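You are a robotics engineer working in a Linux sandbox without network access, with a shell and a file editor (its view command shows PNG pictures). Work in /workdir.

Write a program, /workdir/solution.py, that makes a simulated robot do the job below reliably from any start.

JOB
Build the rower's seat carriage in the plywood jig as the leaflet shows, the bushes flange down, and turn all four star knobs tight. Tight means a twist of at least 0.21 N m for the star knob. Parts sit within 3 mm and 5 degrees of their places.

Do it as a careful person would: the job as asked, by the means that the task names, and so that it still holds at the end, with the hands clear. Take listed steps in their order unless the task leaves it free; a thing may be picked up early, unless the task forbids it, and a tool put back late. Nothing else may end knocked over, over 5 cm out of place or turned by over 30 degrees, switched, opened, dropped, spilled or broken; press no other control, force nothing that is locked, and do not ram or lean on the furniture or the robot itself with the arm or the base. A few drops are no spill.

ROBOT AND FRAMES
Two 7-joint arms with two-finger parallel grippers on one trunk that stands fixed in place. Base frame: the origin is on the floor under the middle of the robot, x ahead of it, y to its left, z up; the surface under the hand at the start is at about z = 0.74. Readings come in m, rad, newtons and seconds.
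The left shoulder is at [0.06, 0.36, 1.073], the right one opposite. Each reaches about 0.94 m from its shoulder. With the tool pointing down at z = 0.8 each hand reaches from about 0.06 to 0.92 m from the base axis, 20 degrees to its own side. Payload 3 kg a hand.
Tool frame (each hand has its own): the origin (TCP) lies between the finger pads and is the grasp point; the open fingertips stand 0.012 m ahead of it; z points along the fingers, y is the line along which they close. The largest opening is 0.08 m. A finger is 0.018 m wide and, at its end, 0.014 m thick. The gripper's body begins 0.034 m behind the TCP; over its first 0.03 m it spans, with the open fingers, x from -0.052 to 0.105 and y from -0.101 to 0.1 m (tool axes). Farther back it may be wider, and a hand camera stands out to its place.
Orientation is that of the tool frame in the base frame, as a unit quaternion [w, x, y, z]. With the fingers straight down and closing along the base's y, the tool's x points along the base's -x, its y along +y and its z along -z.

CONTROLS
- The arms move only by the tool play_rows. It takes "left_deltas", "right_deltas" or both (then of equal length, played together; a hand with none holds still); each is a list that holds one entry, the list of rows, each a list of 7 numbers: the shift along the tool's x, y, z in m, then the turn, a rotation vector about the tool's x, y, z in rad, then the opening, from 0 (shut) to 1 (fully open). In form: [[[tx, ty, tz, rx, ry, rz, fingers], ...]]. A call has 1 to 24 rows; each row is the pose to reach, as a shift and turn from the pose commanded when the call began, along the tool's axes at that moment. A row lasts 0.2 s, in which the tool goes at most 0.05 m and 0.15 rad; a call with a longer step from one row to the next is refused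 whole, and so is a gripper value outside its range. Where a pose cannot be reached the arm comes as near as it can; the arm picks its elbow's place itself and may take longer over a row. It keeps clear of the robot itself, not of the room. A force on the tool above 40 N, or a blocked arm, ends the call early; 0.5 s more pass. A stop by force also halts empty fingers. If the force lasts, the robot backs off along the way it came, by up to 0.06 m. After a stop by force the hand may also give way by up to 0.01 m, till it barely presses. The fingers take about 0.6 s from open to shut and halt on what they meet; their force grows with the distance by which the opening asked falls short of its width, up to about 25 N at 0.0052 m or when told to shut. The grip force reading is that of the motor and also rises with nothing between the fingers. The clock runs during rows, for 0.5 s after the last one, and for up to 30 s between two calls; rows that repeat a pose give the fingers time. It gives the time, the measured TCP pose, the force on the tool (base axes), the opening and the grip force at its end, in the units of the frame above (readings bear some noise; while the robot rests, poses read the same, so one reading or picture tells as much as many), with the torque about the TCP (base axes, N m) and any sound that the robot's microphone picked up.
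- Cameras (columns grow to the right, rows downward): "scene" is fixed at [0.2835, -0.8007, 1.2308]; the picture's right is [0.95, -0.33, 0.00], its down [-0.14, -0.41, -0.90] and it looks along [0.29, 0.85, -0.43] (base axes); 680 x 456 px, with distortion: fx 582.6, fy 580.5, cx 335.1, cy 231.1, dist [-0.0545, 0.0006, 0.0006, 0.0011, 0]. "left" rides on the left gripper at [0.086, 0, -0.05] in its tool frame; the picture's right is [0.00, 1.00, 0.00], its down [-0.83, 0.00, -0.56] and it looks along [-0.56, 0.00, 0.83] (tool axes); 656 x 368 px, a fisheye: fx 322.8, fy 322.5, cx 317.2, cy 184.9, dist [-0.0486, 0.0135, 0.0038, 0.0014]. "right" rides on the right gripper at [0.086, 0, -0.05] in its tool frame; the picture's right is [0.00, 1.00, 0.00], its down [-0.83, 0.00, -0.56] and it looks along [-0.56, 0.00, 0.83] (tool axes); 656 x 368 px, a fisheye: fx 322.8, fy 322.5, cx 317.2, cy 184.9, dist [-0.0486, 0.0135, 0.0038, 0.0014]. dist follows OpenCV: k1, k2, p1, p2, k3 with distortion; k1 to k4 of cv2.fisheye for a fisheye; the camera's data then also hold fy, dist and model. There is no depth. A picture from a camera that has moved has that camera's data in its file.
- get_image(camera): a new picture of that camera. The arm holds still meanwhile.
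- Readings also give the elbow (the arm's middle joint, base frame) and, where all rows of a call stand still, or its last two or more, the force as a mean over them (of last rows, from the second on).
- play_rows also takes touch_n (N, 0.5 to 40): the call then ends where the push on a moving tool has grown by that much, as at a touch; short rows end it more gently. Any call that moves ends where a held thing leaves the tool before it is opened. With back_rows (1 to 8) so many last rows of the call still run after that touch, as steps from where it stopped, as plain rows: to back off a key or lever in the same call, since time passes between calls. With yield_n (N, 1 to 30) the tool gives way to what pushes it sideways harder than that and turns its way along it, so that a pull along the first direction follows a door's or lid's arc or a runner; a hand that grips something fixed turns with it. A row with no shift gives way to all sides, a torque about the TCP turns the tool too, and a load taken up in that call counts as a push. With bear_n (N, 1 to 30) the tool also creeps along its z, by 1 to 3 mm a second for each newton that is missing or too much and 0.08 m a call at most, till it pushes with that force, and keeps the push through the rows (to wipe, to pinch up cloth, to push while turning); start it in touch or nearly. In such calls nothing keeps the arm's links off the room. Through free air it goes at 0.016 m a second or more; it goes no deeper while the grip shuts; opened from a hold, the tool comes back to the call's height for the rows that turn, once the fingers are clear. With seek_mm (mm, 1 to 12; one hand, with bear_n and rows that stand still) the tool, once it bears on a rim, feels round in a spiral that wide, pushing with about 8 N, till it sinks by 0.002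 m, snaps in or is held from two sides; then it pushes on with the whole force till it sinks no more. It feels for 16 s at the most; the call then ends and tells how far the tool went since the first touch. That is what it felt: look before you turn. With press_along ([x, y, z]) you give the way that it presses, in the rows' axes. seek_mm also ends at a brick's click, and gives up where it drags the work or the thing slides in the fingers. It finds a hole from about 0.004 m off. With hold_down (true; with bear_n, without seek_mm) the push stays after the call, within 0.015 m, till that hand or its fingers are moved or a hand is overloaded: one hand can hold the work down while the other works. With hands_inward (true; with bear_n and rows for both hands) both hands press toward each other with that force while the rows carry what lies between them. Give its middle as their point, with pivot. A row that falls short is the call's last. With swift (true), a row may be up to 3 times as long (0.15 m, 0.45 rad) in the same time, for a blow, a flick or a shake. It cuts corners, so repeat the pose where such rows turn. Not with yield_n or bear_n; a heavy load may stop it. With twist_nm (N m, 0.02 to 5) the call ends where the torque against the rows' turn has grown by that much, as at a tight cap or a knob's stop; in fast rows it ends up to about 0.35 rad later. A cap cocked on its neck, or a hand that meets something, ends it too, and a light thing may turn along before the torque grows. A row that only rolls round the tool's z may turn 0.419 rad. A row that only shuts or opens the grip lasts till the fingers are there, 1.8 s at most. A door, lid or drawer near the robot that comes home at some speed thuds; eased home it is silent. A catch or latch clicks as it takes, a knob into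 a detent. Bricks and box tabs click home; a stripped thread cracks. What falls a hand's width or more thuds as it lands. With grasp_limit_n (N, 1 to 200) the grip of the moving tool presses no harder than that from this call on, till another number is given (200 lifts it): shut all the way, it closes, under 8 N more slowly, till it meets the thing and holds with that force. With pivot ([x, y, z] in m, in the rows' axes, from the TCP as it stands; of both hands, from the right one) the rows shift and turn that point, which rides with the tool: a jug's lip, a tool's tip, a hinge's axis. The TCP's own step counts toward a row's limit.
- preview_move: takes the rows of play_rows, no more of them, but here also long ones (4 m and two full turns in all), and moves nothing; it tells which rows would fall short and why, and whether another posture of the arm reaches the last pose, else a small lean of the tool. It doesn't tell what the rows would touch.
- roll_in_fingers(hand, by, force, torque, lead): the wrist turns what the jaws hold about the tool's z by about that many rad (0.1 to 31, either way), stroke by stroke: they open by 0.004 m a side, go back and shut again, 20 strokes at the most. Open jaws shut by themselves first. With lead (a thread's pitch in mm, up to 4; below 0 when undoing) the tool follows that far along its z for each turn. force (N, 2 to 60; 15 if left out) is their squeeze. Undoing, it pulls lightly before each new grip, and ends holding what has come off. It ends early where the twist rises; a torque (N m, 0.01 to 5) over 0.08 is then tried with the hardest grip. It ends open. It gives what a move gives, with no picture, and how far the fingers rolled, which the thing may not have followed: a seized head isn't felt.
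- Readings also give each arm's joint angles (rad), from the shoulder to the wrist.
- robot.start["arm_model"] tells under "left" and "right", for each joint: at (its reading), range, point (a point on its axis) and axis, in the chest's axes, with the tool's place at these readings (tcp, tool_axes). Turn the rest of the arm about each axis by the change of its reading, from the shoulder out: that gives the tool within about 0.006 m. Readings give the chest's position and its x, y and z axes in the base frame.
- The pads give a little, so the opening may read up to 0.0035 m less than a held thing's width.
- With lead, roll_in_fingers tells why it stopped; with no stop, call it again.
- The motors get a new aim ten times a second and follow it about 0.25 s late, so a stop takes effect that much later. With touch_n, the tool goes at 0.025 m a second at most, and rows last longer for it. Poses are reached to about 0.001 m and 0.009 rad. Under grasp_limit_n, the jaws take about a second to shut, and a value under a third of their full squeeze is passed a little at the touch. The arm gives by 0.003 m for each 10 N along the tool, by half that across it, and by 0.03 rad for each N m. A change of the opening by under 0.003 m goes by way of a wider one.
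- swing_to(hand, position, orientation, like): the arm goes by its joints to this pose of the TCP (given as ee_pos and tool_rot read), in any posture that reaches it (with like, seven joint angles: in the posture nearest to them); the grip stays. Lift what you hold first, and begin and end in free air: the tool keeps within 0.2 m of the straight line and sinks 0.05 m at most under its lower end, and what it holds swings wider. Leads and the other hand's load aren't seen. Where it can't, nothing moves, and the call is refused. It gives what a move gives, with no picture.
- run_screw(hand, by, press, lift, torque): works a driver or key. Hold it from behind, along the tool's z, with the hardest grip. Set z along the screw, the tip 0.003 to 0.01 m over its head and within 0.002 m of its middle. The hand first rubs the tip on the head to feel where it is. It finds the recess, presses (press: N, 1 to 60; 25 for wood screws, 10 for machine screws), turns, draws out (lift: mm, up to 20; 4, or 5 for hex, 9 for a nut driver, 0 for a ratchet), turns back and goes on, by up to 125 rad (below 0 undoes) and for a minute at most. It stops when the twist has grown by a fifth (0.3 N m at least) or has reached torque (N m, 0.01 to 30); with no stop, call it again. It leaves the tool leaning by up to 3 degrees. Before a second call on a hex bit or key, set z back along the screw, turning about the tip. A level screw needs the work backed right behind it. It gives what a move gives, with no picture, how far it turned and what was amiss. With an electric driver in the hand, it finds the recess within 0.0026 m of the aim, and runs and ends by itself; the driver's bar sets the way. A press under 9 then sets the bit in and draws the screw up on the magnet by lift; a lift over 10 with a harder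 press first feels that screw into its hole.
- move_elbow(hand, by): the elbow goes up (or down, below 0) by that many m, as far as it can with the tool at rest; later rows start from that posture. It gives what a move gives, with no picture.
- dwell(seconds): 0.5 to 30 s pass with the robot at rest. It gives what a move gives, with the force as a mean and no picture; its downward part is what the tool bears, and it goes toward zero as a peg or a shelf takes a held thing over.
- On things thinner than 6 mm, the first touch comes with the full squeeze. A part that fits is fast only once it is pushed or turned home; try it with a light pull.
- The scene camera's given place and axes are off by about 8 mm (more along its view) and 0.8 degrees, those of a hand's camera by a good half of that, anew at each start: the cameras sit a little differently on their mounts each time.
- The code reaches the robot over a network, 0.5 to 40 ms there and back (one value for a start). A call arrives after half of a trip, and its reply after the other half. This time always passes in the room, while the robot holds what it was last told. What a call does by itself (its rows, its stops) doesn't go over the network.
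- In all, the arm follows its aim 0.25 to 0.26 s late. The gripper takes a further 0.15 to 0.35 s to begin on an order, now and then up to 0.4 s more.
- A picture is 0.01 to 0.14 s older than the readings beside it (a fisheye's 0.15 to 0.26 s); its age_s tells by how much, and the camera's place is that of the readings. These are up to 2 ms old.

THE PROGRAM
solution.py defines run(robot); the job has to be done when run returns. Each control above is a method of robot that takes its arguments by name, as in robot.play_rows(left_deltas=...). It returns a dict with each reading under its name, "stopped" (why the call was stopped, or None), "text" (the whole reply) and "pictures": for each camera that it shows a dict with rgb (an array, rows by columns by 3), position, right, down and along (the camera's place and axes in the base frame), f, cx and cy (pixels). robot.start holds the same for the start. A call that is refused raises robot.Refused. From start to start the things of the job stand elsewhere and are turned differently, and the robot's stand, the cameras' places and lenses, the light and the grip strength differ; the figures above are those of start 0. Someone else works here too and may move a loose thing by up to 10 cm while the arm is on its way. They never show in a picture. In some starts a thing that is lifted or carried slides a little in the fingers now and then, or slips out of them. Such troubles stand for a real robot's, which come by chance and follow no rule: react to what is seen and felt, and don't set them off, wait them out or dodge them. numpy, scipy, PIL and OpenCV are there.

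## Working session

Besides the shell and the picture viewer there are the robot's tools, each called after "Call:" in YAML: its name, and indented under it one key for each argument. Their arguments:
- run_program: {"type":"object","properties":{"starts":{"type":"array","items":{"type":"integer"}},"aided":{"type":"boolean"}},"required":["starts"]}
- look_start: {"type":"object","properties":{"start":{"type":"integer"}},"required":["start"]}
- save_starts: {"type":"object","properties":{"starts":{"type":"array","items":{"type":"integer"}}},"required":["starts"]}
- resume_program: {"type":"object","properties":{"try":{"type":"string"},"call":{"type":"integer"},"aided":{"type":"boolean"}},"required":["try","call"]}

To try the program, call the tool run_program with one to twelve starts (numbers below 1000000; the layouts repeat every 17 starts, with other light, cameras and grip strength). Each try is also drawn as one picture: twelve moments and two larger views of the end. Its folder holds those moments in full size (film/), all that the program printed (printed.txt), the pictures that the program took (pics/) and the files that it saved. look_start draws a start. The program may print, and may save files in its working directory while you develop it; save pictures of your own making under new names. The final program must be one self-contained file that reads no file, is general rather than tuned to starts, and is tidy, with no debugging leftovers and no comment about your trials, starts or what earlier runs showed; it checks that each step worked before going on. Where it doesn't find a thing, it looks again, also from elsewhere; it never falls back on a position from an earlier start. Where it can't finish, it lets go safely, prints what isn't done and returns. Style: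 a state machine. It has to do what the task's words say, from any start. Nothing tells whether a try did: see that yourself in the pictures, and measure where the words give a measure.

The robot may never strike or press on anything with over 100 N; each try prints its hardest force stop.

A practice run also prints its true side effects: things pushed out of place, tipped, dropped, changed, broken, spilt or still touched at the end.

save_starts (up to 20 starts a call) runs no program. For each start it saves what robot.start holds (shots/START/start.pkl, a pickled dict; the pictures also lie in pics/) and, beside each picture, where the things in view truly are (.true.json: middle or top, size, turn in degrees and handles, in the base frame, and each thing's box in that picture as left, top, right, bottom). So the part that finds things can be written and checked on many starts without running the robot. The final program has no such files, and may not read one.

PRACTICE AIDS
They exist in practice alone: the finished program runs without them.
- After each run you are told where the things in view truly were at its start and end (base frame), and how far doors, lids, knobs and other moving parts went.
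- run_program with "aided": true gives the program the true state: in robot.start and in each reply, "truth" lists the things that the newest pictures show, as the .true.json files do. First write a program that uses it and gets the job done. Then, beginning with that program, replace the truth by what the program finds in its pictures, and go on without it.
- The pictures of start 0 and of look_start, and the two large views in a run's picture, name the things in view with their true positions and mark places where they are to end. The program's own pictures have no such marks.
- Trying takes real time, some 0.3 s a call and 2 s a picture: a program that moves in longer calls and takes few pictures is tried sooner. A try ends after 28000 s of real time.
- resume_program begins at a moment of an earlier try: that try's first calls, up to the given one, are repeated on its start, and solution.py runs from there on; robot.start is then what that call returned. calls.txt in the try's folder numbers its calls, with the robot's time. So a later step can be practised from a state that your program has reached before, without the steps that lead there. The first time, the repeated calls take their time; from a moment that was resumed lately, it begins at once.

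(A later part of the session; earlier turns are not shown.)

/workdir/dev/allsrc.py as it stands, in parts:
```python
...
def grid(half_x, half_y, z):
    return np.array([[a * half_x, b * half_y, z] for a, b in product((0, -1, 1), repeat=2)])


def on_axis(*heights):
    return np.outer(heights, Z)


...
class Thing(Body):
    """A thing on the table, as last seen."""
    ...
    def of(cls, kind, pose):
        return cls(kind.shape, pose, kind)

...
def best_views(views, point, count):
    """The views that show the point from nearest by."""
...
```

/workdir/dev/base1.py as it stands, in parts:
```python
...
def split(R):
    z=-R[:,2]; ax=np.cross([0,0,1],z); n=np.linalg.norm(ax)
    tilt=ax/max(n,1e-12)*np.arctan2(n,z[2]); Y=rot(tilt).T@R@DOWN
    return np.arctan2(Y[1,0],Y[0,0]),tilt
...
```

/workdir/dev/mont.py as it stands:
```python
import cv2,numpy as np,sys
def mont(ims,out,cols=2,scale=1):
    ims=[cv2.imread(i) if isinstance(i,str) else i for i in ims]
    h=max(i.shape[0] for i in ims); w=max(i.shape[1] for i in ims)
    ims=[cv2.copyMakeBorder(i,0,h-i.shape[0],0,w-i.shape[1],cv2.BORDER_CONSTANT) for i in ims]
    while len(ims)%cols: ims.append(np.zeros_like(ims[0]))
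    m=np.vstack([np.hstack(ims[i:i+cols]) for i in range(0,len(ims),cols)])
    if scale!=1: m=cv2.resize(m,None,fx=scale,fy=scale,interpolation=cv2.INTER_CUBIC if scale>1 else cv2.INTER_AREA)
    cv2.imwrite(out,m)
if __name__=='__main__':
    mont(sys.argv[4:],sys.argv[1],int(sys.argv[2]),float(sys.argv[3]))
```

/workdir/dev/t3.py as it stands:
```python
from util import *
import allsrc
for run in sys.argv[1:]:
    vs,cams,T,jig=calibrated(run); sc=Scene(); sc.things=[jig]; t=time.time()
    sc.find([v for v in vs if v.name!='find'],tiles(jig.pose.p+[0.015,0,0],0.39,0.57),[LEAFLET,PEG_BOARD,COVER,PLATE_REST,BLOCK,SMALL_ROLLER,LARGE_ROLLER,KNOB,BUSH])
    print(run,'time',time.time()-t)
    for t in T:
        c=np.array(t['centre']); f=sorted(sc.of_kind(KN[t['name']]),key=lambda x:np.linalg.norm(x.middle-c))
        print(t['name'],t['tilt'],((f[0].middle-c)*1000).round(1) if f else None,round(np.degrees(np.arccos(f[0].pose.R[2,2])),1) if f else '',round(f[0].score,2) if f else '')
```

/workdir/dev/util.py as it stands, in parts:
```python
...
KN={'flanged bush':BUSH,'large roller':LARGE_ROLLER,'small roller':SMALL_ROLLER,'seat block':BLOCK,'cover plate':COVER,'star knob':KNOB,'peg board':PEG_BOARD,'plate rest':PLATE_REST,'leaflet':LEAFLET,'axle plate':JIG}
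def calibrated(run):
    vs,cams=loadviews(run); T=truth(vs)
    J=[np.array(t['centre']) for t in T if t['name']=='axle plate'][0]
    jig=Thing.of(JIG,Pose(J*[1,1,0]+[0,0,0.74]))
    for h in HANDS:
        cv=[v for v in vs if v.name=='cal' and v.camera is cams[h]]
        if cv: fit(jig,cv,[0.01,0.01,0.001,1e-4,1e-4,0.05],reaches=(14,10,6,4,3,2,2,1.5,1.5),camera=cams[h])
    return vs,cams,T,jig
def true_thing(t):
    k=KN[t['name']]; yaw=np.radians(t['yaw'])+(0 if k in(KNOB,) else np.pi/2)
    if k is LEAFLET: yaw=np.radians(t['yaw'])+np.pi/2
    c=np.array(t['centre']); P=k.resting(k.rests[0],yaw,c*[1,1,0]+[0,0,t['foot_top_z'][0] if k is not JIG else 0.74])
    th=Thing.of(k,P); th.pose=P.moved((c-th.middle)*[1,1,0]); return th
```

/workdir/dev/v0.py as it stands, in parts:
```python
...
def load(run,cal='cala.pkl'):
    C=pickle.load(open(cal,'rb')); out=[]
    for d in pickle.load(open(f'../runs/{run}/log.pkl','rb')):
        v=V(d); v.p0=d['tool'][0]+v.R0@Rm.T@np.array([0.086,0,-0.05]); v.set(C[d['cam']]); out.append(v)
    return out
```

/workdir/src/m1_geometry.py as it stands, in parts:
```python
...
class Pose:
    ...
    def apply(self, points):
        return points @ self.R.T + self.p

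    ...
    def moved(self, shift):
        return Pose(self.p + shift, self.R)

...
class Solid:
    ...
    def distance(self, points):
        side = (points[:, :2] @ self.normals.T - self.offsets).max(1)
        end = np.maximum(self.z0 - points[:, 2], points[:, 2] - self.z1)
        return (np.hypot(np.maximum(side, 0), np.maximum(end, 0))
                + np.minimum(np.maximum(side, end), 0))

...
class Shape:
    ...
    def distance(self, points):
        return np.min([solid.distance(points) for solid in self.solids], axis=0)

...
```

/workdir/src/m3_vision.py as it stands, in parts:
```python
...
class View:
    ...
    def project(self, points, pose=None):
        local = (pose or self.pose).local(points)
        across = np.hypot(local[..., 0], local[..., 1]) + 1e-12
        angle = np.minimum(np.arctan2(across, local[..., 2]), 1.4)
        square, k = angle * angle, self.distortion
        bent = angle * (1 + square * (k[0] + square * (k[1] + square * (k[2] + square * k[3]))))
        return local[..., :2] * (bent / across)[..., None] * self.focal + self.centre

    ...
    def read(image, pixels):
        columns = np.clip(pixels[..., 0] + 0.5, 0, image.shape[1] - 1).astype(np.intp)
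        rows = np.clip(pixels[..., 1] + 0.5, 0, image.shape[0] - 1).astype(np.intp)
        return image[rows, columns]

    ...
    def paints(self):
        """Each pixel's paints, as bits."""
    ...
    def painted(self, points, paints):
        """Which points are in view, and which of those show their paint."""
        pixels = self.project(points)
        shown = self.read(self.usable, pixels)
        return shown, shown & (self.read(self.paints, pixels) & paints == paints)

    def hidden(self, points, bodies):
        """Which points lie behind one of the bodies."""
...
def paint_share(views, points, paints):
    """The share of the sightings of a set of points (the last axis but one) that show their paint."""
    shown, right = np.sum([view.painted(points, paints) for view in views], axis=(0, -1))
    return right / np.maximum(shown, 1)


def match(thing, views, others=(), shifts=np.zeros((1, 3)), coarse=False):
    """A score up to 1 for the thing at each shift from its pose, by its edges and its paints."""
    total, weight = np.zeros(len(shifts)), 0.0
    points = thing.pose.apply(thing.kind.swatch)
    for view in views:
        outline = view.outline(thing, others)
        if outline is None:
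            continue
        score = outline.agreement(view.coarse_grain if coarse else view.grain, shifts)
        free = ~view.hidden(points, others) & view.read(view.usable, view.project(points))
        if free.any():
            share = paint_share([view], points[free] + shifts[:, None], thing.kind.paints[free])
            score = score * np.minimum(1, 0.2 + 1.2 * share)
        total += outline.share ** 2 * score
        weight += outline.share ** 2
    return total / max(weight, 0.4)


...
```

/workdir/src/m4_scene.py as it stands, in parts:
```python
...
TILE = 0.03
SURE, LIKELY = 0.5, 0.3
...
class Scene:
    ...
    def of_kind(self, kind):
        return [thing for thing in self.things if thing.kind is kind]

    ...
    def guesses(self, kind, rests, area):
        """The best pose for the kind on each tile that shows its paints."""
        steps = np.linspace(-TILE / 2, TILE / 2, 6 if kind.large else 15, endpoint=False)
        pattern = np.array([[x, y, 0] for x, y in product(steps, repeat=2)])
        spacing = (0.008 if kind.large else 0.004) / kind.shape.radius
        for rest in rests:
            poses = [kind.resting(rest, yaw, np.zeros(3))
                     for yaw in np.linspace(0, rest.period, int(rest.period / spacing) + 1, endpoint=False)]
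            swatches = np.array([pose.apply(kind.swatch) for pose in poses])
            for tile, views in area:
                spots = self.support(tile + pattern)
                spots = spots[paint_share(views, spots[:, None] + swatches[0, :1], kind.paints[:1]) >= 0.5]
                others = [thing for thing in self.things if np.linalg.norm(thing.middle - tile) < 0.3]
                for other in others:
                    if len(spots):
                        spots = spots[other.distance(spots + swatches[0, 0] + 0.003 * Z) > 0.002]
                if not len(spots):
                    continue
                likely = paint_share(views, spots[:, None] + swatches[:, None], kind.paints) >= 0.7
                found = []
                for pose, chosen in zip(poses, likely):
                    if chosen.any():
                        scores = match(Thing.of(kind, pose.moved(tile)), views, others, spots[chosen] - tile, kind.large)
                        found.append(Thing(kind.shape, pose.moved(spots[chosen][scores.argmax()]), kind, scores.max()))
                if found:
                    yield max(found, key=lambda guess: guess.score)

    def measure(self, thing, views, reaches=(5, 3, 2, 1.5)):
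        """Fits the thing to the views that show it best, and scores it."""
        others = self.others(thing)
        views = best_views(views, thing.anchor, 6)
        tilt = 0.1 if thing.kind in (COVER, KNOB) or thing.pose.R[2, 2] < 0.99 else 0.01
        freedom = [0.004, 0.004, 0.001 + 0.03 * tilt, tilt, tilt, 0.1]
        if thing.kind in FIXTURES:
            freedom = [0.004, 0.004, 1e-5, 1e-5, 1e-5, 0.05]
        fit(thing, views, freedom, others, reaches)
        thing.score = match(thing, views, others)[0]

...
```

View /workdir/pics/a.png

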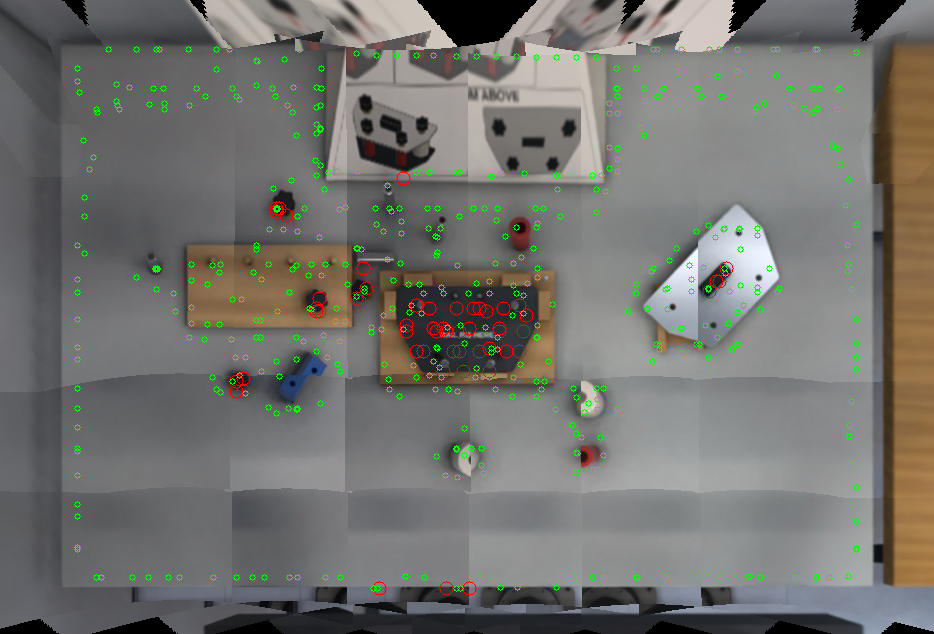

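```bash
cd /workdir; python3 - <<'E'
s=open('src/m4_scene.py').read()
a=s.index('                others = [thing for thing in self.things if np'); b=s.index('    def measure(')
s=s[:a]+'''                for other in self.things:
                    if len(spots) and np.linalg.norm(other.middle - tile) < other.shape.radius + TILE:
                        spots = spots[other.distance(spots + swatches[0, 0] + 0.003 * Z) > 0.002]
                if not len(spots):
                    continue
                found = []
                for pose, share in zip(poses, paint_share(views, spots[:, None] + swatches[:, None], kind.paints)):
                    guess, shifts = Thing.of(kind, pose.moved(tile)), spots[share >= 0.75] - tile
                    if len(shifts):
                        shifts = shifts[match(guess, views[:1], (), shifts, kind.large) > LIKELY / 2]
                    if len(shifts):
                        scores = match(guess, views, (), shifts, kind.large)
                        found.append(Thing(kind.shape, guess.pose.moved(shifts[scores.argmax()]), kind, scores.max()))
                if found:
                    yield max(found, key=lambda guess: guess.score)

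'''+s[b:]
s=s.replace("(0.008 if kind.large else 0.004) / kind.shape.radius","(0.008 if kind.large else 0.005) / kind.shape.radius")
open('src/m4_scene.py','w').write(s)
s=open('src/m3_vision.py').read()
s=s.replace('''        free = ~view.hidden(points, others) & view.read(view.usable, view.project(points))
        if free.any():
            share = paint_share([view], points[free] + shifts[:, None], thing.kind.paints[free])
            score = score * np.minimum(1, 0.2 + 1.2 * share)
''','''        if len(shifts) == 1:
            free = ~view.hidden(points, others)
            shown, right = view.painted(points[free] + shifts, thing.kind.paints[free])
            score = score * min(1, 0.2 + 1.2 * (right.sum() + 0.1) / (shown.sum() + 0.1))
''')
open('src/m3_vision.py','w').write(s)
E
cd dev; sed -i 's/0.39,0.57)/0.36,0.555)/' t3.py; python3 - <<'E'
s=open('t3.py').read()
a=s.index("    for t in T:")
s=s[:a]+'''    out=[]
    for t in T:
        if t['name']=='axle plate': continue
        c=np.array(t['centre']); f=sorted(sc.of_kind(KN[t['name']]),key=lambda x:np.linalg.norm(x.middle-c))
        if not f: out.append(t['name']+' MISSING'); continue
        e=(f[0].middle-c)*1000; tl=np.degrees(np.arccos(f[0].pose.R[2,2])) if t['name']!='leaflet' else 0
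        bad=np.abs(e).max()>(1.5 if t['name']!='leaflet' else 8) or abs(tl-t['tilt'])>2.5
        out.append(f"{t['name'].split()[-1][:4]} {f[0].score:.2f}"+(f" BAD{e.round(1)} tilt {tl:.0f}/{t['tilt']}" if bad else ''))
    print('; '.join(out))
'''
open('t3.py','w').write(s)
E
(python3 t3.py 008_start5 > o1.txt 2>&1 &) ; python3 t3.py 008_start1 008_start2 2>&1 | grep -v ' 1 [0-9]'; cat o1.txt
```

```text
   rejected large roller [ 0.2472 -0.4616  0.7649] 1.0 0.22
   rejected bush [ 0.6691 -0.1287  0.7809] 1.0 0.17
plate rest None 4.0
008_start1 time 44.94353222846985
bush 0.70; roll 0.83; bush 0.65; roll 0.82; bush 0.75; roll 0.93; bush 0.71; roll 0.93; bloc 0.86; plat 0.88; knob 0.77; knob 0.76; knob 0.79; knob 0.73; boar 0.68; plate rest MISSING; leaf 0.78
   rejected cover plate [0.8077 0.1828 0.7528] 1.0 0.24
   rejected large roller [ 0.8002 -0.0097  0.7638] 1.0 0.17
   rejected bush [ 0.7203 -0.4332  0.7647] 1.0 0.22
plate rest None 5.8
008_start2 time 49.41461133956909
bush 0.65; roll 0.80; bush 0.70; roll 0.65; bush 0.67; roll 0.92; bush 0.70; roll 0.93; bloc 0.83; plat 0.82; knob 0.76; knob 0.81; knob 0.74; knob 0.71; boar 0.65; leaf 0.80; plate rest MISSING
```

```bash
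cd /workdir/dev; sleep 45; cat o1.txt; python3 t3.py 008_start7 2>&1 | grep -v ' 1 [0-9]'
```

```text
leaflet 1 2.9
peg board 1 2.3
cover plate 1 14.9
plate rest 1 4.2
seat block 1 0.5
small roller 1 0.5
   rejected large roller [ 0.249  -0.4614  0.7645] 1.0 0.2
large roller 1 4.3
star knob 1 2.7
bush 1 4.3
plate rest None 4.7
star knob None 18.1
   rejected bush [ 0.5997 -0.1892  0.7468] 0.01 0.49
bush None 58.6
008_start5 time 119.64548802375793
bush 0.57; roll 0.80; bush 0.52; roll 0.80; bush 0.68; roll 0.93; bush 0.76; roll 0.93; bloc 0.84; plat 0.87; knob 0.45 BAD[ 0.1 -3.5 -0.8] tilt 56/44; knob 0.75; knob 0.72; knob 0.77; boar 0.74; plate rest MISSING; leaf 0.83
   rejected leaflet [ 0.5021 -0.0918  0.8725] -0.0 0.11
plate rest None 2.6
   rejected bush [ 0.7819 -0.2853  0.7464] -0.03 0.53
bush None 31.4
008_start7 time 61.57670545578003
bush 0.69; roll 0.70; bush 0.56 BAD[0.1 1.9 2.1] tilt 96/94; roll 0.79; bush 0.77; roll 0.82; bush 0.76; roll 0.92; bloc 0.86; plat 0.86; knob 0.69; knob 0.82; knob 0.77; knob 0.76; boar 0.74; plate rest MISSING; leaf 0.85
```

Call:
run_program:
  starts: [0,3,4,6,8,9,10,11,12,13,15,16]
  aided: true

```text
start 0: the program ran to its end; ended at 132 s after 127 calls; force stops 0; side effects: none; picture: runs/009_start0/film.png
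truly, at the start (base frame, m): flanged bush middle [0.817, 0.137, 0.766], turned -84.0 degrees; large roller middle [0.721, -0.137, 0.764], turned -103.0 degrees; flanged bush middle [0.823, 0.236, 0.766], turned -45.0 degrees; large roller middle [0.697, -0.369, 0.764], turned -116.0 degrees; flanged bush middle [0.622, 0.321, 0.766], turned -81.0 degrees; small roller middle [0.507, -0.319, 0.764], turned 84.0 degrees; flanged bush middle [0.454, 0.038, 0.766], turned -142.0 degrees; small roller middle [0.625, -0.282, 0.764], turned 167.0 degrees; seat block middle [0.457, 0.194, 0.766], turned 17.0 degrees; cover plate middle [0.542, -0.161, 0.751], turned -8.0 degrees; star knob middle [0.672, 0.222, 0.76], turned 9.0 degrees; star knob middle [0.886, 0.384, 0.751], turned -174.0 degrees; star knob middle [0.672, 0.539, 0.751], turned 143.0 degrees; star knob middle [0.506, 0.336, 0.751], turned -163.0 degrees; peg board middle [0.72, 0.345, 0.752], turned -90.0 degrees; plate rest middle [0.745, -0.23, 0.746], turned -90.0 degrees
truly, at the end (base frame, m): flanged bush middle [0.817, 0.137, 0.766], turned -84.0 degrees; large roller middle [0.721, -0.137, 0.764], turned -103.0 degrees; flanged bush middle [0.823, 0.236, 0.766], turned -45.0 degrees; large roller middle [0.697, -0.369, 0.764], turned -116.0 degrees; flanged bush middle [0.622, 0.321, 0.766], turned -81.0 degrees; small roller middle [0.507, -0.319, 0.764], turned 84.0 degrees; flanged bush middle [0.454, 0.038, 0.766], turned -142.0 degrees; small roller middle [0.625, -0.282, 0.764], turned 167.0 degrees; seat block middle [0.457, 0.194, 0.766], turned 17.0 degrees; cover plate middle [0.542, -0.161, 0.751], turned -8.0 degrees; star knob middle [0.672, 0.222, 0.76], turned 9.0 degrees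; star knob middle [0.886, 0.384, 0.751], turned -174.0 degrees; star knob middle [0.672, 0.539, 0.751], turned 143.0 degrees; star knob middle [0.506, 0.336, 0.751], turned -163.0 degrees

start 3: the program ran to its end; ended at 131 s after 127 calls; force stops 0; side effects: none; picture: runs/009_start3/film.png
truly, at the start (base frame, m): flanged bush middle [0.542, 0.221, 0.766], turned -99.0 degrees; large roller middle [0.764, -0.155, 0.764], turned 83.0 degrees; flanged bush middle [0.783, 0.561, 0.766], turned 88.0 degrees; large roller middle [0.482, -0.115, 0.764], turned 13.0 degrees; flanged bush middle [0.454, 0.273, 0.766], turned 119.0 degrees; small roller middle [0.625, -0.435, 0.764], turned 80.0 degrees; flanged bush middle [0.83, 0.079, 0.766], turned 63.0 degrees; small roller middle [0.644, -0.21, 0.764], turned -179.0 degrees; seat block middle [0.798, -0.045, 0.766], turned 45.0 degrees; cover plate middle [0.864, -0.308, 0.76], turned -84.0 degrees; star knob middle [0.85, 0.361, 0.751], turned -109.0 degrees; star knob middle [0.714, 0.443, 0.76], turned 111.0 degrees; star knob middle [0.664, 0.52, 0.751], turned -81.0 degrees; star knob middle [0.554, 0.349, 0.751], turned -67.0 degrees; axle plate middle [0.657, 0.05, 0.789], turned -90.0 degrees; peg board middle [0.72, 0.345, 0.752], turned -90.0 degrees
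truly, at the end (base frame, m): flanged bush middle [0.542, 0.221, 0.766], turned -99.0 degrees; large roller middle [0.764, -0.155, 0.764], turned 83.0 degrees; flanged bush middle [0.783, 0.561, 0.766], turned 88.0 degrees; large roller middle [0.482, -0.115, 0.764], turned 13.0 degrees; flanged bush middle [0.454, 0.273, 0.766], turned 119.0 degrees; small roller middle [0.625, -0.435, 0.764], turned 80.0 degrees; flanged bush middle [0.83, 0.079, 0.766], turned 63.0 degrees; small roller middle [0.644, -0.21, 0.764], turned -179.0 degrees; seat block middle [0.798, -0.045, 0.766], turned 45.0 degrees; cover plate middle [0.864, -0.308, 0.76], turned -84.0 degrees; star knob middle [0.85, 0.361, 0.751], turned -109.0 degrees; star knob middle [0.714, 0.443, 0.76], turned 111.0 degrees; star knob middle [0.664, 0.52, 0.751], turned -81.0 degrees; star knob middle [0.554, 0.349, 0.751], turned -67.0 degrees

start 4: the program ran to its end; ended at 129 s after 127 calls; force stops 0; side effects: none; picture: runs/009_start4/film.png
truly, at the start (base frame, m): flanged bush middle [0.748, 0.499, 0.766], turned 17.0 degrees; large roller middle [0.748, -0.029, 0.764], turned -120.0 degrees; flanged bush middle [0.501, 0.382, 0.766], turned -6.0 degrees; large roller middle [0.477, 0.008, 0.764], turned -43.0 degrees; flanged bush middle [0.559, 0.292, 0.766], turned -98.0 degrees; small roller middle [0.509, -0.49, 0.764], turned 94.0 degrees; flanged bush middle [0.627, 0.242, 0.775], turned -116.0 degrees; small roller middle [0.394, -0.074, 0.764], turned -163.0 degrees; seat block middle [0.424, 0.143, 0.766], turned 49.0 degrees; cover plate middle [0.64, -0.174, 0.758], turned 161.0 degrees; star knob middle [0.478, 0.238, 0.751], turned -151.0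 degrees; star knob middle [0.769, 0.157, 0.751], turned -6.0 degrees; star knob middle [0.827, 0.34, 0.751], turned -13.0 degrees; star knob middle [0.455, 0.299, 0.751], turned -8.0 degrees; axle plate middle [0.607, 0.05, 0.789], turned -90.0 degrees; peg board middle [0.67, 0.345, 0.752], turned -90.0 degrees
truly, at the end (base frame, m): flanged bush middle [0.748, 0.499, 0.766], turned 17.0 degrees; large roller middle [0.748, -0.029, 0.764], turned -120.0 degrees; flanged bush middle [0.501, 0.382, 0.766], turned -6.0 degrees; large roller middle [0.477, 0.008, 0.764], turned -43.0 degrees; flanged bush middle [0.559, 0.292, 0.766], turned -98.0 degrees; small roller middle [0.509, -0.49, 0.764], turned 94.0 degrees; flanged bush middle [0.627, 0.242, 0.775], turned -116.0 degrees; small roller middle [0.394, -0.074, 0.764], turned -163.0 degrees; seat block middle [0.424, 0.143, 0.766], turned 49.0 degrees; cover plate middle [0.64, -0.174, 0.758], turned 161.0 degrees; star knob middle [0.478, 0.238, 0.751], turned -151.0 degrees; star knob middle [0.769, 0.157, 0.751], turned -6.0 degrees; star knob middle [0.827, 0.34, 0.751], turned -13.0 degrees; star knob middle [0.455, 0.299, 0.751], turned -8.0 degrees; peg board middle [0.67, 0.345, 0.752], turned -90.0 degrees

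start 6: the program ran to its end; ended at 134 s after 127 calls; force stops 0; side effects: none; picture: runs/009_start6/film.png
truly, at the start (base frame, m): flanged bush middle [0.637, 0.262, 0.775], turned 18.0 degrees; large roller middle [0.369, -0.217, 0.764], turned 43.0 degrees; flanged bush middle [0.78, -0.095, 0.766], turned 67.0 degrees; large roller middle [0.44, -0.045, 0.764], turned -109.0 degrees; flanged bush middle [0.477, 0.341, 0.766], turned -93.0 degrees; small roller middle [0.481, -0.389, 0.764], turned -5.0 degrees; flanged bush middle [0.453, 0.019, 0.766], turned 24.0 degrees; small roller middle [0.684, -0.542, 0.764], turned -81.0 degrees; seat block middle [0.526, 0.105, 0.766], turned 90.0 degrees; cover plate middle [0.676, -0.291, 0.76], turned -175.0 degrees; star knob middle [0.728, -0.042, 0.751], turned -179.0 degrees; star knob middle [0.791, 0.281, 0.751], turned -19.0 degrees; star knob middle [0.731, -0.1, 0.751], turned 92.0 degrees; star knob middle [0.779, -0.03, 0.751], turned 78.0 degrees; peg board middle [0.68, 0.194, 0.752], turned -97.0 degrees; plate rest middle [0.725, -0.342, 0.746], turned -83.0 degrees
truly, at the end (base frame, m): flanged bush middle [0.637, 0.262, 0.775], turned 18.0 degrees; large roller middle [0.369, -0.217, 0.764], turned 43.0 degrees; flanged bush middle [0.78, -0.095, 0.766], turned 67.0 degrees; large roller middle [0.44, -0.045, 0.764], turned -109.0 degrees; flanged bush middle [0.477, 0.341, 0.766], turned -93.0 degrees; small roller middle [0.481, -0.389, 0.764], turned -5.0 degrees; flanged bush middle [0.453, 0.019, 0.766], turned 24.0 degrees; small roller middle [0.684, -0.542, 0.764], turned -81.0 degrees; seat block middle [0.526, 0.105, 0.766], turned 90.0 degrees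; cover plate middle [0.676, -0.291, 0.76], turned -175.0 degrees; star knob middle [0.728, -0.042, 0.751], turned -179.0 degrees; star knob middle [0.791, 0.281, 0.751], turned -19.0 degrees; star knob middle [0.731, -0.1, 0.751], turned 92.0 degrees; star knob middle [0.779, -0.03, 0.751], turned 78.0 degrees

start 8: the program ran to its end; ended at 129 s after 124 calls; force stops 0; side effects: none; picture: runs/009_start8/film.png
truly, at the start (base frame, m): flanged bush middle [0.592, 0.466, 0.766], turned -153.0 degrees; large roller middle [0.574, 0.201, 0.764], turned 119.0 degrees; flanged bush middle [0.77, 0.593, 0.766], turned -156.0 degrees; large roller middle [0.719, -0.088, 0.764], turned 88.0 degrees; flanged bush middle [0.841, 0.099, 0.766], turned -172.0 degrees; small roller middle [0.459, -0.102, 0.764], turned 25.0 degrees; flanged bush middle [0.68, 0.251, 0.766], turned 157.0 degrees; small roller middle [0.683, -0.226, 0.764], turned 135.0 degrees; seat block middle [0.559, 0.333, 0.766], turned 136.0 degrees; cover plate middle [0.733, -0.391, 0.751], turned 177.0 degrees; star knob middle [0.68, 0.56, 0.751], turned 127.0 degrees; star knob middle [0.91, 0.504, 0.751], turned 124.0 degrees; star knob middle [0.817, -0.056, 0.751], turned 159.0 degrees; star knob middle [0.653, 0.351, 0.751], turned 38.0 degrees; axle plate middle [0.707, 0.1, 0.789], turned -90.0 degrees; plate rest middle [0.795, -0.18, 0.746], turned -90.0 degrees
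truly, at the end (base frame, m): flanged bush middle [0.592, 0.466, 0.766], turned -153.0 degrees; large roller middle [0.574, 0.201, 0.764], turned 119.0 degrees; flanged bush middle [0.77, 0.593, 0.766], turned -156.0 degrees; large roller middle [0.719, -0.088, 0.764], turned 88.0 degrees; flanged bush middle [0.841, 0.099, 0.766], turned -172.0 degrees; small roller middle [0.459, -0.102, 0.764], turned 25.0 degrees; flanged bush middle [0.68, 0.251, 0.766], turned 157.0 degrees; small roller middle [0.683, -0.226, 0.764], turned 135.0 degrees; seat block middle [0.559, 0.333, 0.766], turned 136.0 degrees; cover plate middle [0.733, -0.391, 0.751], turned 177.0 degrees; star knob middle [0.68, 0.56, 0.751], turned 127.0 degrees; star knob middle [0.91, 0.504, 0.751], turned 124.0 degrees; star knob middle [0.817, -0.056, 0.751], turned 159.0 degrees; star knob middle [0.653, 0.351, 0.751], turned 38.0 degrees
skip cal right 0 0.3

start 9: the program ran to its end; ended at 130 s after 127 calls; force stops 0; side effects: none; picture: runs/009_start9/film.png
truly, at the start (base frame, m): flanged bush middle [0.575, 0.282, 0.766], turned 33.0 degrees; large roller middle [0.493, -0.31, 0.764], turned 161.0 degrees; flanged bush middle [0.48, 0.259, 0.766], turned -70.0 degrees; large roller middle [0.742, -0.12, 0.764], turned 169.0 degrees; flanged bush middle [0.502, 0.198, 0.766], turned 33.0 degrees; small roller middle [0.607, -0.177, 0.764], turned 68.0 degrees; flanged bush middle [0.549, 0.154, 0.766], turned 129.0 degrees; small roller middle [0.436, -0.391, 0.764], turned -59.0 degrees; seat block middle [0.568, 0.356, 0.766], turned -72.0 degrees; cover plate middle [0.813, -0.375, 0.759], turned -31.0 degrees; star knob middle [0.772, 0.43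, 0.751], turned 49.0 degrees; star knob middle [0.774, 0.184, 0.751], turned 149.0 degrees; star knob middle [0.571, 0.212, 0.751], turned 56.0 degrees; star knob middle [0.741, 0.074, 0.751], turned 151.0 degrees; axle plate middle [0.607, 0.0, 0.789], turned -90.0 degrees; plate rest middle [0.74, -0.307, 0.746], turned -82.0 degrees
truly, at the end (base frame, m): flanged bush middle [0.575, 0.282, 0.766], turned 33.0 degrees; large roller middle [0.493, -0.31, 0.764], turned 161.0 degrees; flanged bush middle [0.48, 0.259, 0.766], turned -70.0 degrees; large roller middle [0.742, -0.12, 0.764], turned 169.0 degrees; flanged bush middle [0.502, 0.198, 0.766], turned 33.0 degrees; small roller middle [0.607, -0.177, 0.764], turned 68.0 degrees; flanged bush middle [0.549, 0.154, 0.766], turned 129.0 degrees; small roller middle [0.436, -0.391, 0.764], turned -59.0 degrees; seat block middle [0.568, 0.356, 0.766], turned -72.0 degrees; cover plate middle [0.813, -0.375, 0.759], turned -31.0 degrees; star knob middle [0.772, 0.43, 0.751], turned 49.0 degrees; star knob middle [0.774, 0.184, 0.751], turned 149.0 degrees; star knob middle [0.571, 0.212, 0.751], turned 56.0 degrees; star knob middle [0.741, 0.074, 0.751], turned 151.0 degrees; peg board middle [0.67, 0.295, 0.752], turned -90.0 degrees

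start 10: the program ran to its end; ended at 126 s after 127 calls; force stops 0; side effects: none; picture: runs/009_start10/film.png
truly, at the start (base frame, m): flanged bush middle [0.78, 0.196, 0.766], turned 44.0 degrees; large roller middle [0.832, -0.382, 0.764], turned -56.0 degrees; flanged bush middle [0.733, 0.282, 0.775], turned -175.0 degrees; large roller middle [0.794, -0.113, 0.764], turned 134.0 degrees; flanged bush middle [0.536, 0.245, 0.766], turned -165.0 degrees; small roller middle [0.78, -0.257, 0.764], turned 119.0 degrees; flanged bush middle [0.825, 0.319, 0.766], turned 28.0 degrees; small roller middle [0.487, -0.032, 0.764], turned -38.0 degrees; seat block middle [0.531, 0.178, 0.766], turned -42.0 degrees; cover plate middle [0.679, -0.221, 0.763], turned -88.0 degrees; star knob middle [0.876, 0.373, 0.751], turned -3.0 degrees; star knob middle [0.715, 0.524, 0.751], turned -48.0 degrees; star knob middle [0.79, 0.076, 0.751], turned -14.0 degrees; star knob middle [0.49, 0.416, 0.751], turned -93.0 degrees; peg board middle [0.72, 0.345, 0.752], turned -90.0 degrees; axle plate middle [0.657, 0.05, 0.789], turned -90.0 degrees
truly, at the end (base frame, m): flanged bush middle [0.78, 0.196, 0.766], turned 44.0 degrees; large roller middle [0.832, -0.382, 0.764], turned -56.0 degrees; flanged bush middle [0.733, 0.282, 0.775], turned -175.0 degrees; large roller middle [0.794, -0.113, 0.764], turned 134.0 degrees; flanged bush middle [0.536, 0.245, 0.766], turned -165.0 degrees; small roller middle [0.78, -0.257, 0.764], turned 119.0 degrees; flanged bush middle [0.825, 0.319, 0.766], turned 28.0 degrees; small roller middle [0.487, -0.032, 0.764], turned -38.0 degrees; seat block middle [0.531, 0.178, 0.766], turned -42.0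 degrees; cover plate middle [0.679, -0.221, 0.763], turned -88.0 degrees; star knob middle [0.876, 0.373, 0.751], turned -3.0 degrees; star knob middle [0.715, 0.524, 0.751], turned -48.0 degrees; star knob middle [0.79, 0.076, 0.751], turned -14.0 degrees; star knob middle [0.49, 0.416, 0.751], turned -93.0 degrees

start 11: the program ran to its end; ended at 133 s after 127 calls; force stops 0; side effects: none; picture: runs/009_start11/film.png
truly, at the start (base frame, m): flanged bush middle [0.582, 0.16, 0.766], turned -146.0 degrees; large roller middle [0.442, -0.492, 0.764], turned -77.0 degrees; flanged bush middle [0.818, 0.289, 0.766], turned -32.0 degrees; large roller middle [0.756, -0.011, 0.764], turned 97.0 degrees; flanged bush middle [0.448, 0.085, 0.766], turned -120.0 degrees; small roller middle [0.673, -0.418, 0.764], turned 69.0 degrees; flanged bush middle [0.734, 0.072, 0.766], turned 32.0 degrees; small roller middle [0.541, -0.34, 0.764], turned -177.0 degrees; seat block middle [0.432, 0.205, 0.766], turned -104.0 degrees; cover plate middle [0.685, -0.245, 0.759], turned 173.0 degrees; star knob middle [0.507, 0.235, 0.751], turned -9.0 degrees; star knob middle [0.691, 0.284, 0.76], turned -169.0 degrees; star knob middle [0.776, 0.197, 0.751], turned 138.0 degrees; star knob middle [0.495, -0.04, 0.751], turned -108.0 degrees; peg board middle [0.67, 0.295, 0.752], turned -90.0 degrees; axle plate middle [0.607, 0.0, 0.789], turned -90.0 degrees
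truly, at the end (base frame, m): flanged bush middle [0.582, 0.16, 0.766], turned -146.0 degrees; large roller middle [0.442, -0.492, 0.764], turned -77.0 degrees; flanged bush middle [0.818, 0.289, 0.766], turned -32.0 degrees; large roller middle [0.756, -0.011, 0.764], turned 97.0 degrees; flanged bush middle [0.448, 0.085, 0.766], turned -120.0 degrees; small roller middle [0.673, -0.418, 0.764], turned 69.0 degrees; flanged bush middle [0.734, 0.072, 0.766], turned 32.0 degrees; small roller middle [0.541, -0.34, 0.764], turned -177.0 degrees; seat block middle [0.432, 0.205, 0.766], turned -104.0 degrees; cover plate middle [0.685, -0.245, 0.759], turned 173.0 degrees; star knob middle [0.507, 0.235, 0.751], turned -9.0 degrees; star knob middle [0.691, 0.284, 0.76], turned -169.0 degrees; star knob middle [0.776, 0.197, 0.751], turned 138.0 degrees; star knob middle [0.495, -0.04, 0.751], turned -108.0 degrees; peg board middle [0.67, 0.295, 0.752], turned -90.0 degrees

start 12: the program ran to its end; ended at 131 s after 127 calls; force stops 0; side effects: none; picture: runs/009_start12/film.png
truly, at the start (base frame, m): flanged bush middle [0.72, 0.219, 0.766], turned -170.0 degrees; large roller middle [0.389, -0.084, 0.764], turned 166.0 degrees; flanged bush middle [0.573, 0.411, 0.766], turned -34.0 degrees; large roller middle [0.696, -0.077, 0.764], turned -141.0 degrees; flanged bush middle [0.836, 0.515, 0.766], turned -15.0 degrees; small roller middle [0.458, -0.277, 0.764], turned 26.0 degrees; flanged bush middle [0.722, 0.109, 0.766], turned -30.0 degrees; small roller middle [0.587, -0.38, 0.764], turned -85.0 degrees; seat block middle [0.497, 0.406, 0.766], turned 117.0 degrees; cover plate middle [0.755, -0.255, 0.761],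 turned 56.0 degrees; star knob middle [0.779, 0.455, 0.751], turned 7.0 degrees; star knob middle [0.685, 0.562, 0.751], turned 98.0 degrees; star knob middle [0.727, 0.163, 0.751], turned 111.0 degrees; star knob middle [0.734, -0.011, 0.751], turned 8.0 degrees; axle plate middle [0.607, 0.1, 0.789], turned -90.0 degrees; peg board middle [0.67, 0.395, 0.752], turned -90.0 degrees
truly, at the end (base frame, m): flanged bush middle [0.72, 0.219, 0.766], turned -170.0 degrees; large roller middle [0.389, -0.084, 0.764], turned 166.0 degrees; flanged bush middle [0.573, 0.411, 0.766], turned -34.0 degrees; large roller middle [0.696, -0.077, 0.764], turned -141.0 degrees; flanged bush middle [0.836, 0.515, 0.766], turned -15.0 degrees; small roller middle [0.458, -0.277, 0.764], turned 26.0 degrees; flanged bush middle [0.722, 0.109, 0.766], turned -30.0 degrees; small roller middle [0.587, -0.38, 0.764], turned -85.0 degrees; seat block middle [0.497, 0.406, 0.766], turned 117.0 degrees; cover plate middle [0.755, -0.255, 0.761], turned 56.0 degrees; star knob middle [0.779, 0.455, 0.751], turned 7.0 degrees; star knob middle [0.685, 0.562, 0.751], turned 98.0 degrees; star knob middle [0.727, 0.163, 0.751], turned 111.0 degrees; star knob middle [0.734, -0.011, 0.751], turned 8.0 degrees; peg board middle [0.67, 0.395, 0.752], turned -90.0 degrees

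start 13: the program ran to its end; ended at 135 s after 127 calls; force stops 0; side effects: none; picture: runs/009_start13/film.png
truly, at the start (base frame, m): flanged bush middle [0.742, 0.167, 0.766], turned -144.0 degrees; large roller middle [0.745, 0.037, 0.764], turned -128.0 degrees; flanged bush middle [0.591, 0.344, 0.766], turned -15.0 degrees; large roller middle [0.451, -0.365, 0.764], turned 174.0 degrees; flanged bush middle [0.456, 0.231, 0.766], turned -13.0 degrees; small roller middle [0.407, -0.218, 0.764], turned 34.0 degrees; flanged bush middle [0.75, 0.228, 0.766], turned -97.0 degrees; small roller middle [0.523, -0.31, 0.764], turned 172.0 degrees; seat block middle [0.549, 0.324, 0.766], turned -88.0 degrees; cover plate middle [0.784, -0.26, 0.759], turned -9.0 degrees; star knob middle [0.793, 0.433, 0.751], turned 4.0 degrees; star knob middle [0.444, 0.366, 0.751], turned 52.0 degrees; star knob middle [0.695, 0.399, 0.76], turned -155.0 degrees; star knob middle [0.432, 0.097, 0.751], turned -141.0 degrees; axle plate middle [0.607, 0.1, 0.789], turned -90.0 degrees; peg board middle [0.684, 0.399, 0.752], turned -90.0 degrees
truly, at the end (base frame, m): flanged bush middle [0.742, 0.167, 0.766], turned -144.0 degrees; large roller middle [0.745, 0.037, 0.764], turned -128.0 degrees; flanged bush middle [0.591, 0.344, 0.766], turned -15.0 degrees; large roller middle [0.451, -0.365, 0.764], turned 174.0 degrees; flanged bush middle [0.456, 0.231, 0.766], turned -13.0 degrees; small roller middle [0.407, -0.218, 0.764], turned 34.0 degrees; flanged bush middle [0.75, 0.228, 0.766], turned -97.0 degrees; small roller middle [0.523, -0.31, 0.764], turned 172.0 degrees; seat block middle [0.549, 0.324, 0.766], turned -88.0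 degrees; cover plate middle [0.784, -0.26, 0.759], turned -9.0 degrees; star knob middle [0.793, 0.433, 0.751], turned 4.0 degrees; star knob middle [0.444, 0.366, 0.751], turned 52.0 degrees; star knob middle [0.695, 0.399, 0.76], turned -155.0 degrees; star knob middle [0.432, 0.097, 0.751], turned -141.0 degrees; peg board middle [0.684, 0.399, 0.752], turned -90.0 degrees

start 15: the program ran to its end; ended at 129 s after 127 calls; force stops 0; side effects: none; picture: runs/009_start15/film.png
truly, at the start (base frame, m): flanged bush middle [0.485, 0.329, 0.766], turned 144.0 degrees; large roller middle [0.456, -0.217, 0.764], turned 158.0 degrees; flanged bush middle [0.738, 0.474, 0.766], turned 96.0 degrees; large roller middle [0.477, -0.365, 0.764], turned 17.0 degrees; flanged bush middle [0.664, 0.31, 0.775], turned -20.0 degrees; small roller middle [0.763, -0.357, 0.764], turned 6.0 degrees; flanged bush middle [0.645, 0.193, 0.775], turned -133.0 degrees; small roller middle [0.439, -0.031, 0.764], turned -11.0 degrees; seat block middle [0.491, 0.063, 0.766], turned -64.0 degrees; cover plate middle [0.657, -0.277, 0.763], turned -96.0 degrees; star knob middle [0.913, 0.266, 0.751], turned -130.0 degrees; star knob middle [0.654, 0.239, 0.76], turned -4.0 degrees; star knob middle [0.78, 0.291, 0.751], turned -72.0 degrees; star knob middle [0.474, 0.383, 0.751], turned -8.0 degrees; peg board middle [0.67, 0.285, 0.752], turned -91.0 degrees; leaflet middle [0.888, -0.062, 0.873], turned -84.0 degrees
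truly, at the end (base frame, m): flanged bush middle [0.485, 0.329, 0.766], turned 144.0 degrees; large roller middle [0.456, -0.217, 0.764], turned 158.0 degrees; flanged bush middle [0.738, 0.474, 0.766], turned 96.0 degrees; large roller middle [0.477, -0.365, 0.764], turned 17.0 degrees; flanged bush middle [0.664, 0.31, 0.775], turned -20.0 degrees; small roller middle [0.763, -0.357, 0.764], turned 6.0 degrees; flanged bush middle [0.645, 0.193, 0.775], turned -133.0 degrees; small roller middle [0.439, -0.031, 0.764], turned -11.0 degrees; seat block middle [0.491, 0.063, 0.766], turned -64.0 degrees; cover plate middle [0.657, -0.277, 0.763], turned -96.0 degrees; star knob middle [0.913, 0.266, 0.751], turned -130.0 degrees; star knob middle [0.654, 0.239, 0.76], turned -4.0 degrees; star knob middle [0.78, 0.291, 0.751], turned -72.0 degrees; star knob middle [0.474, 0.383, 0.751], turned -8.0 degrees; peg board middle [0.67, 0.285, 0.752], turned -91.0 degrees

start 16: the program ran to its end; ended at 130 s after 127 calls; force stops 0; side effects: none; picture: runs/009_start16/film.png
truly, at the start (base frame, m): flanged bush middle [0.886, 0.206, 0.766], turned -15.0 degrees; large roller middle [0.803, 0.03, 0.764], turned -166.0 degrees; flanged bush middle [0.665, 0.414, 0.748], turned -1.0 degrees; large roller middle [0.644, -0.362, 0.764], turned 27.0 degrees; flanged bush middle [0.682, 0.425, 0.766], turned -119.0 degrees; small roller middle [0.578, -0.227, 0.764], turned 10.0 degrees; flanged bush middle [0.567, 0.358, 0.766], turned -128.0 degrees; small roller middle [0.567, -0.344, 0.764], turned -31.0 degrees; seat block middle [0.472, 0.121, 0.766], turned -87.0 degrees; cover plate middle [0.797, -0.132, 0.757], turned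 -90.0 degrees; star knob middle [0.575, 0.22, 0.751], turned 20.0 degrees; star knob middle [0.548, 0.149, 0.751], turned -124.0 degrees; star knob middle [0.825, 0.266, 0.751], turned 54.0 degrees; star knob middle [0.461, -0.075, 0.751], turned -13.0 degrees; axle plate middle [0.657, -0.05, 0.789], turned -90.0 degrees; peg board middle [0.72, 0.245, 0.752], turned -90.0 degrees
truly, at the end (base frame, m): flanged bush middle [0.886, 0.206, 0.766], turned -15.0 degrees; large roller middle [0.803, 0.03, 0.764], turned -166.0 degrees; flanged bush middle [0.665, 0.414, 0.748], turned -1.0 degrees; large roller middle [0.644, -0.362, 0.764], turned 27.0 degrees; flanged bush middle [0.682, 0.425, 0.766], turned -119.0 degrees; small roller middle [0.578, -0.227, 0.764], turned 10.0 degrees; flanged bush middle [0.567, 0.358, 0.766], turned -128.0 degrees; small roller middle [0.567, -0.344, 0.764], turned -31.0 degrees; seat block middle [0.472, 0.121, 0.766], turned -87.0 degrees; cover plate middle [0.797, -0.132, 0.757], turned -90.0 degrees; star knob middle [0.575, 0.22, 0.751], turned 20.0 degrees; star knob middle [0.548, 0.149, 0.751], turned -124.0 degrees; star knob middle [0.825, 0.266, 0.751], turned 54.0 degrees; star knob middle [0.461, -0.075, 0.751], turned -13.0 degrees
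```

```bash
cd /workdir/dev; cat > t4.py <<'E'
from util import *
def stats(vs,pts):
    out=[]
    for v in best_views(vs,pts[0],6):
        c=v.read(v.colour,v.project(pts))+0.03; out.append(c[:,0]/c[:,2])
    return np.array(out)
for run in ['008_start1','008_start2','009_start4','009_start6','009_start10','009_start15','008_start5','008_start7','009_start16','009_start0']:
    vs,cams,T,jig=calibrated(run); s=run+' '
    for t in T:
        th=true_thing(t); c=np.array(t['centre'])
        if t['name']=='flanged bush' and c[2]>0.77: s+=f" onwood {np.percentile(stats(vs,th.pose.apply(on_axis(0.02,0.03,0.04,0.045))),[25,50,90]).round(2)}"
        if t['name']=='flanged bush' and t['tilt']>50: s+=f" lying {np.percentile(stats(vs,c[None]),[25,50,90]).round(2)}"
        if t['name']=='peg board': s+=f" wood {np.percentile(stats(vs,th.pose.apply(grid(0.04,0.1,0.009))),[10,50,90]).round(2)}"
    print(s)
E
python3 t4.py; (python3 t3.py 009_start{0,3,4,6,8,9} > o1.txt 2>&1 &) ; (python3 t3.py 009_start{10,11,12,13,15,16} > o2.txt 2>&1 &)
```

```text
008_start1  onwood [1.05 1.37 1.68] wood [1.69 1.75 1.82]
008_start2  onwood [1.04 1.36 1.65] wood [1.64 1.73 1.81]
009_start4  onwood [1.02 1.07 1.21] wood [1.46 1.76 1.83]
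009_start6  onwood [1.   1.08 1.18] wood [1.7  1.78 1.85]
009_start10  onwood [1.11 1.36 1.7 ] wood [1.69 1.75 1.81]
009_start15  onwood [1.09 1.36 1.75] onwood [1.06 1.21 1.41] wood [1.65 1.71 1.78]
008_start5  lying [0.97 1.   1.05] wood [1.71 1.77 1.86]
008_start7  lying [0.88 0.9  0.96] wood [1.69 1.75 1.82]
009_start16  lying [0.94 0.96 0.96] wood [1.7  1.76 1.83]
009_start0  wood [1.75 1.81 1.88]
```

```bash
cd /workdir; cat dev/base1.py | head -80; python3 - <<'E'
import pickle
s=pickle.load(open('/workdir/shots/0/start.pkl','rb'))
print([k for k in s]); print(s['arm_model']['left']['range'])
E
grep -h "short\|reach" runs/00[2-7]*/printed.txt | cut -c1-300 | sort | uniq -c | sort -rn | head -8
```

```text
import numpy as np, pickle, time, cv2
from scipy.spatial.transform import Rotation as Rot
np.set_printoptions(precision=4,suppress=True,linewidth=160)
DOWN=np.diag([-1.,1,-1])
def quat_R(q): return Rot.from_quat([q[1],q[2],q[3],q[0]]).as_matrix()
def rot(v): return cv2.Rodrigues(np.asarray(v,float))[0]
def rotvec(R): return Rot.from_matrix(R).as_rotvec()
def Rz(a): return rot([0,0,a])
def Ry(a): return rot([0,a,0])
def Rx(a): return rot([a,0,0])
def split(R):
    z=-R[:,2]; ax=np.cross([0,0,1],z); n=np.linalg.norm(ax)
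    tilt=ax/max(n,1e-12)*np.arctan2(n,z[2]); Y=rot(tilt).T@R@DOWN
    return np.arctan2(Y[1,0],Y[0,0]),tilt
class B:
    def __init__(s,robot):
        s.r=robot; s.last=robot.start; s.log=[]; s.op={}; s.cmd={}
        for h in('left','right'):
            s.op[h]=min(1,robot.start[h+'_opening']/0.08); s.cmd[h]=s.pose(h)
    def pose(s,h): return np.array(s.last[h+'_ee_pos']),quat_R(s.last[h+'_tool_rot'])
    def play(s,h,poses,**k):
        p0,R0=s.cmd[h]
        rows=[[*map(float,R0.T@(p-p0)),*map(float,rotvec(R0.T@R)),float(s.op[h])] for p,R in poses]
        s.last=s.r.play_rows(**{h+'_deltas':[rows]},**k); s.cmd[h]=poses[-1]
        extra=[l for l in s.last['text'].split('\n') if not l.startswith(('left_','right_','chest','clock')) and 'joints allow' not in l]
        if s.last['stopped'] or extra:
            print('  NOTE',[e.replace('the force on the tool changed by as much as was asked; the commanded pose now lies on the row','TOUCH').split("'s line")[0] for e in extra]); s.cmd[h]=s.pose(h)
        return s.last
    def go(s,h,p,R=None,op=None,step=0.04,**k):
        if op is not None: s.op[h]=op
        p0,R0=s.cmd[h]; p=np.array(p,float)
        if R is None: R=R0
        y0,t0=split(R0); y1,t1=split(R); sg=1 if h=='left' else -1
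        y0,y1=[sg*((sg*y+4.2)%(2*np.pi)-4.2) for y in(y0,y1)]
        n=max(1,int(np.ceil(max(np.linalg.norm(p-p0)/step,(abs(y1-y0)+np.linalg.norm(t1-t0))/0.14))))
        P=[(p0+(p-p0)*a,rot(t0+(t1-t0)*a)@Rz(y0+(y1-y0)*a)@DOWN) for a in np.arange(1,n+1)/n]
        for i in range(0,n,20):
            s.play(h,P[i:i+20],**k)
            if s.last['stopped']: break
        return s.last
    def st(s,h,tag=''):
        p,R=s.pose(h); pc,Rc=s.cmd[h]; L=s.last
        print(tag,'t',L['clock'],'p',p,'e',((p-pc)*1000).round(1),(rotvec(R@Rc.T)*1000).round(0),'F',L[h+'_ft_force'],'T',L[h+'_ft_torque'],'o',L[h+'_opening'],L[h+'_gripper_force'])
    def dwell(s,t=0.5): s.last=s.r.dwell(seconds=t)
    def pic(s,h,name=''):
        r=s.r.get_image(camera=h)
        d=dict(r['pictures'][h]); d['name']=name
        if h!='scene': d['tool']=s.pose(h); d['cmd']=s.cmd[h]; d['q']=s.last[h+'_joint angles']; d['opening']=s.last[h+'_opening']
        d['truth']=r.get('truth'); d['cam']=h
        s.log.append(d); return d
    def save(s,f='log.pkl'): pickle.dump(s.log,open(f,'wb'))
def look(b,h,T,yaw,pitch,dist,name='',roll=0,off=(0,0,0)):
    R=Rz(yaw)@Ry(pitch)@Rx(roll)@DOWN
    p=np.array(T)-R@(np.array([0.086,0,-0.05])+np.array([-0.56,0,0.83])*dist)+off
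    b.go(h,p,R); b.dwell(); return b.pic(h,name)
J=np.array([0.6577,0.05,0])
STUD=[J+[0.0275,0.075,0],J+[0.0275,-0.075,0],J+[-0.0387,0.048,0],J+[-0.0387,-0.048,0]]
def Z(p,z): return np.array([p[0],p[1],z])
def grip(b,h,o,**k):
    b.op[h]=o/0.08; b.play(h,[b.cmd[h]],**k)
def settle(b,h,p,n=3,tol=0.0004):
    for i in range(n):
        b.dwell(); e=b.pose(h)[0]-p
        if np.linalg.norm(e[:2])<tol: break
        b.go(h,b.cmd[h][0]-e*0.7)
    b.st(h,f'settled {i}')
def pick(b,h,p,z,w,yaw=0,up=0.9):
    R=Rz(yaw)@DOWN
    b.go(h,Z(p,up),R,op=min(1,(w+0.02)/0.08)); b.go(h,Z(p,z+0.03)); b.go(h,Z(p,z),touch_n=4); settle(b,h,Z(p,z))
    grip(b,h,0); b.st(h,'grip'); b.go(h,Z(p,up)); b.st(h,'lift')
def insert(b,h,p,z_above,z_in,z_seat,w,yaw=0,pic=False):
    b.go(h,Z(p,0.9),Rz(yaw)@DOWN); b.go(h,Z(p,z_above)); settle(b,h,Z(p,z_above))
    if pic: b.pic(h,'above')
    b.go(h,Z(b.cmd[h][0],z_in),touch_n=3,step=0.003); b.st(h,'in')
    if b.pose(h)[0][2]>z_in+0.002:
        b.play(h,[b.cmd[h]]*4,bear_n=6,seek_mm=4); b.cmd[h]=b.pose(h); b.st(h,'seek')
    b.go(h,Z(b.cmd[h][0],z_seat-0.004),touch_n=5,step=0.004); b.st(h,'seat')
    grip(b,h,min(0.08,w+0.012)); b.st(h,'open'); b.go(h,Z(b.cmd[h][0],0.9))
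['stopped', 'text', 'clock', 'left_ee_pos', 'left_tool_rot', 'left_ft_force', 'left_ft_torque', 'left_opening', 'left_gripper_force', 'left_joint angles', 'left_elbow', 'right_ee_pos', 'right_tool_rot', 'right_ft_force', 'right_ft_torque', 'right_opening', 'right_gripper_force', 'right_joint angles', 'right_elbow', 'chest position', 'chest axes', 'pictures', 'arm_model']
[[-2.86234, 2.86234], [-1.72788, 1.72788], [-2.86234, 2.86234], [0.10472, 3.03687], [-2.86234, 2.86234], [-0.57596, 3.12414], [-3.64774, 2.07694]]
      1 {'stopped': None, 'text': 'left hand would fall short: row 1 (row 1: the arm is stretched; short by 0.243 m and 0.0 rad; no clear posture reaches the last pose from here)', 'left hand would fall short': 'row 1 (row 1: the arm is stretched; short by 0.243 m and 0.0 rad; no clear posture reaches the l
      1 {'stopped': None, 'text': 'every row is in reach', 'every row is in reach': '', 'pictures': {}}
      1 right hand out of reach, approached as far as the arm can: row 12 (row 12: the arm is stretched; short by 0.015 m and 0.017 rad)
      1 right hand out of reach, approached as far as the arm can: row 1 (row 1: the arm is stretched; short by 0.042 m and 0.0 rad)
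      1 right hand out of reach, approached as far as the arm can: row 1 (row 1: the arm is stretched; short by 0.005 m and 0.14 rad)
      1 right hand out of reach, approached as far as the arm can: row 1 (row 1: the arm is stretched; short by 0.001 m and 0.105 rad)
      1 right hand out of reach, approached as far as the arm can: row 1 (row 1: joint 2, 7 at its end (1 is at the shoulder); short by 0.003 m and 0.105 rad)
      1 left hand out of reach, approached as far as the arm can: row 8 (row 8: the arm is stretched; short by 0.011 m and 0.017 rad)
```

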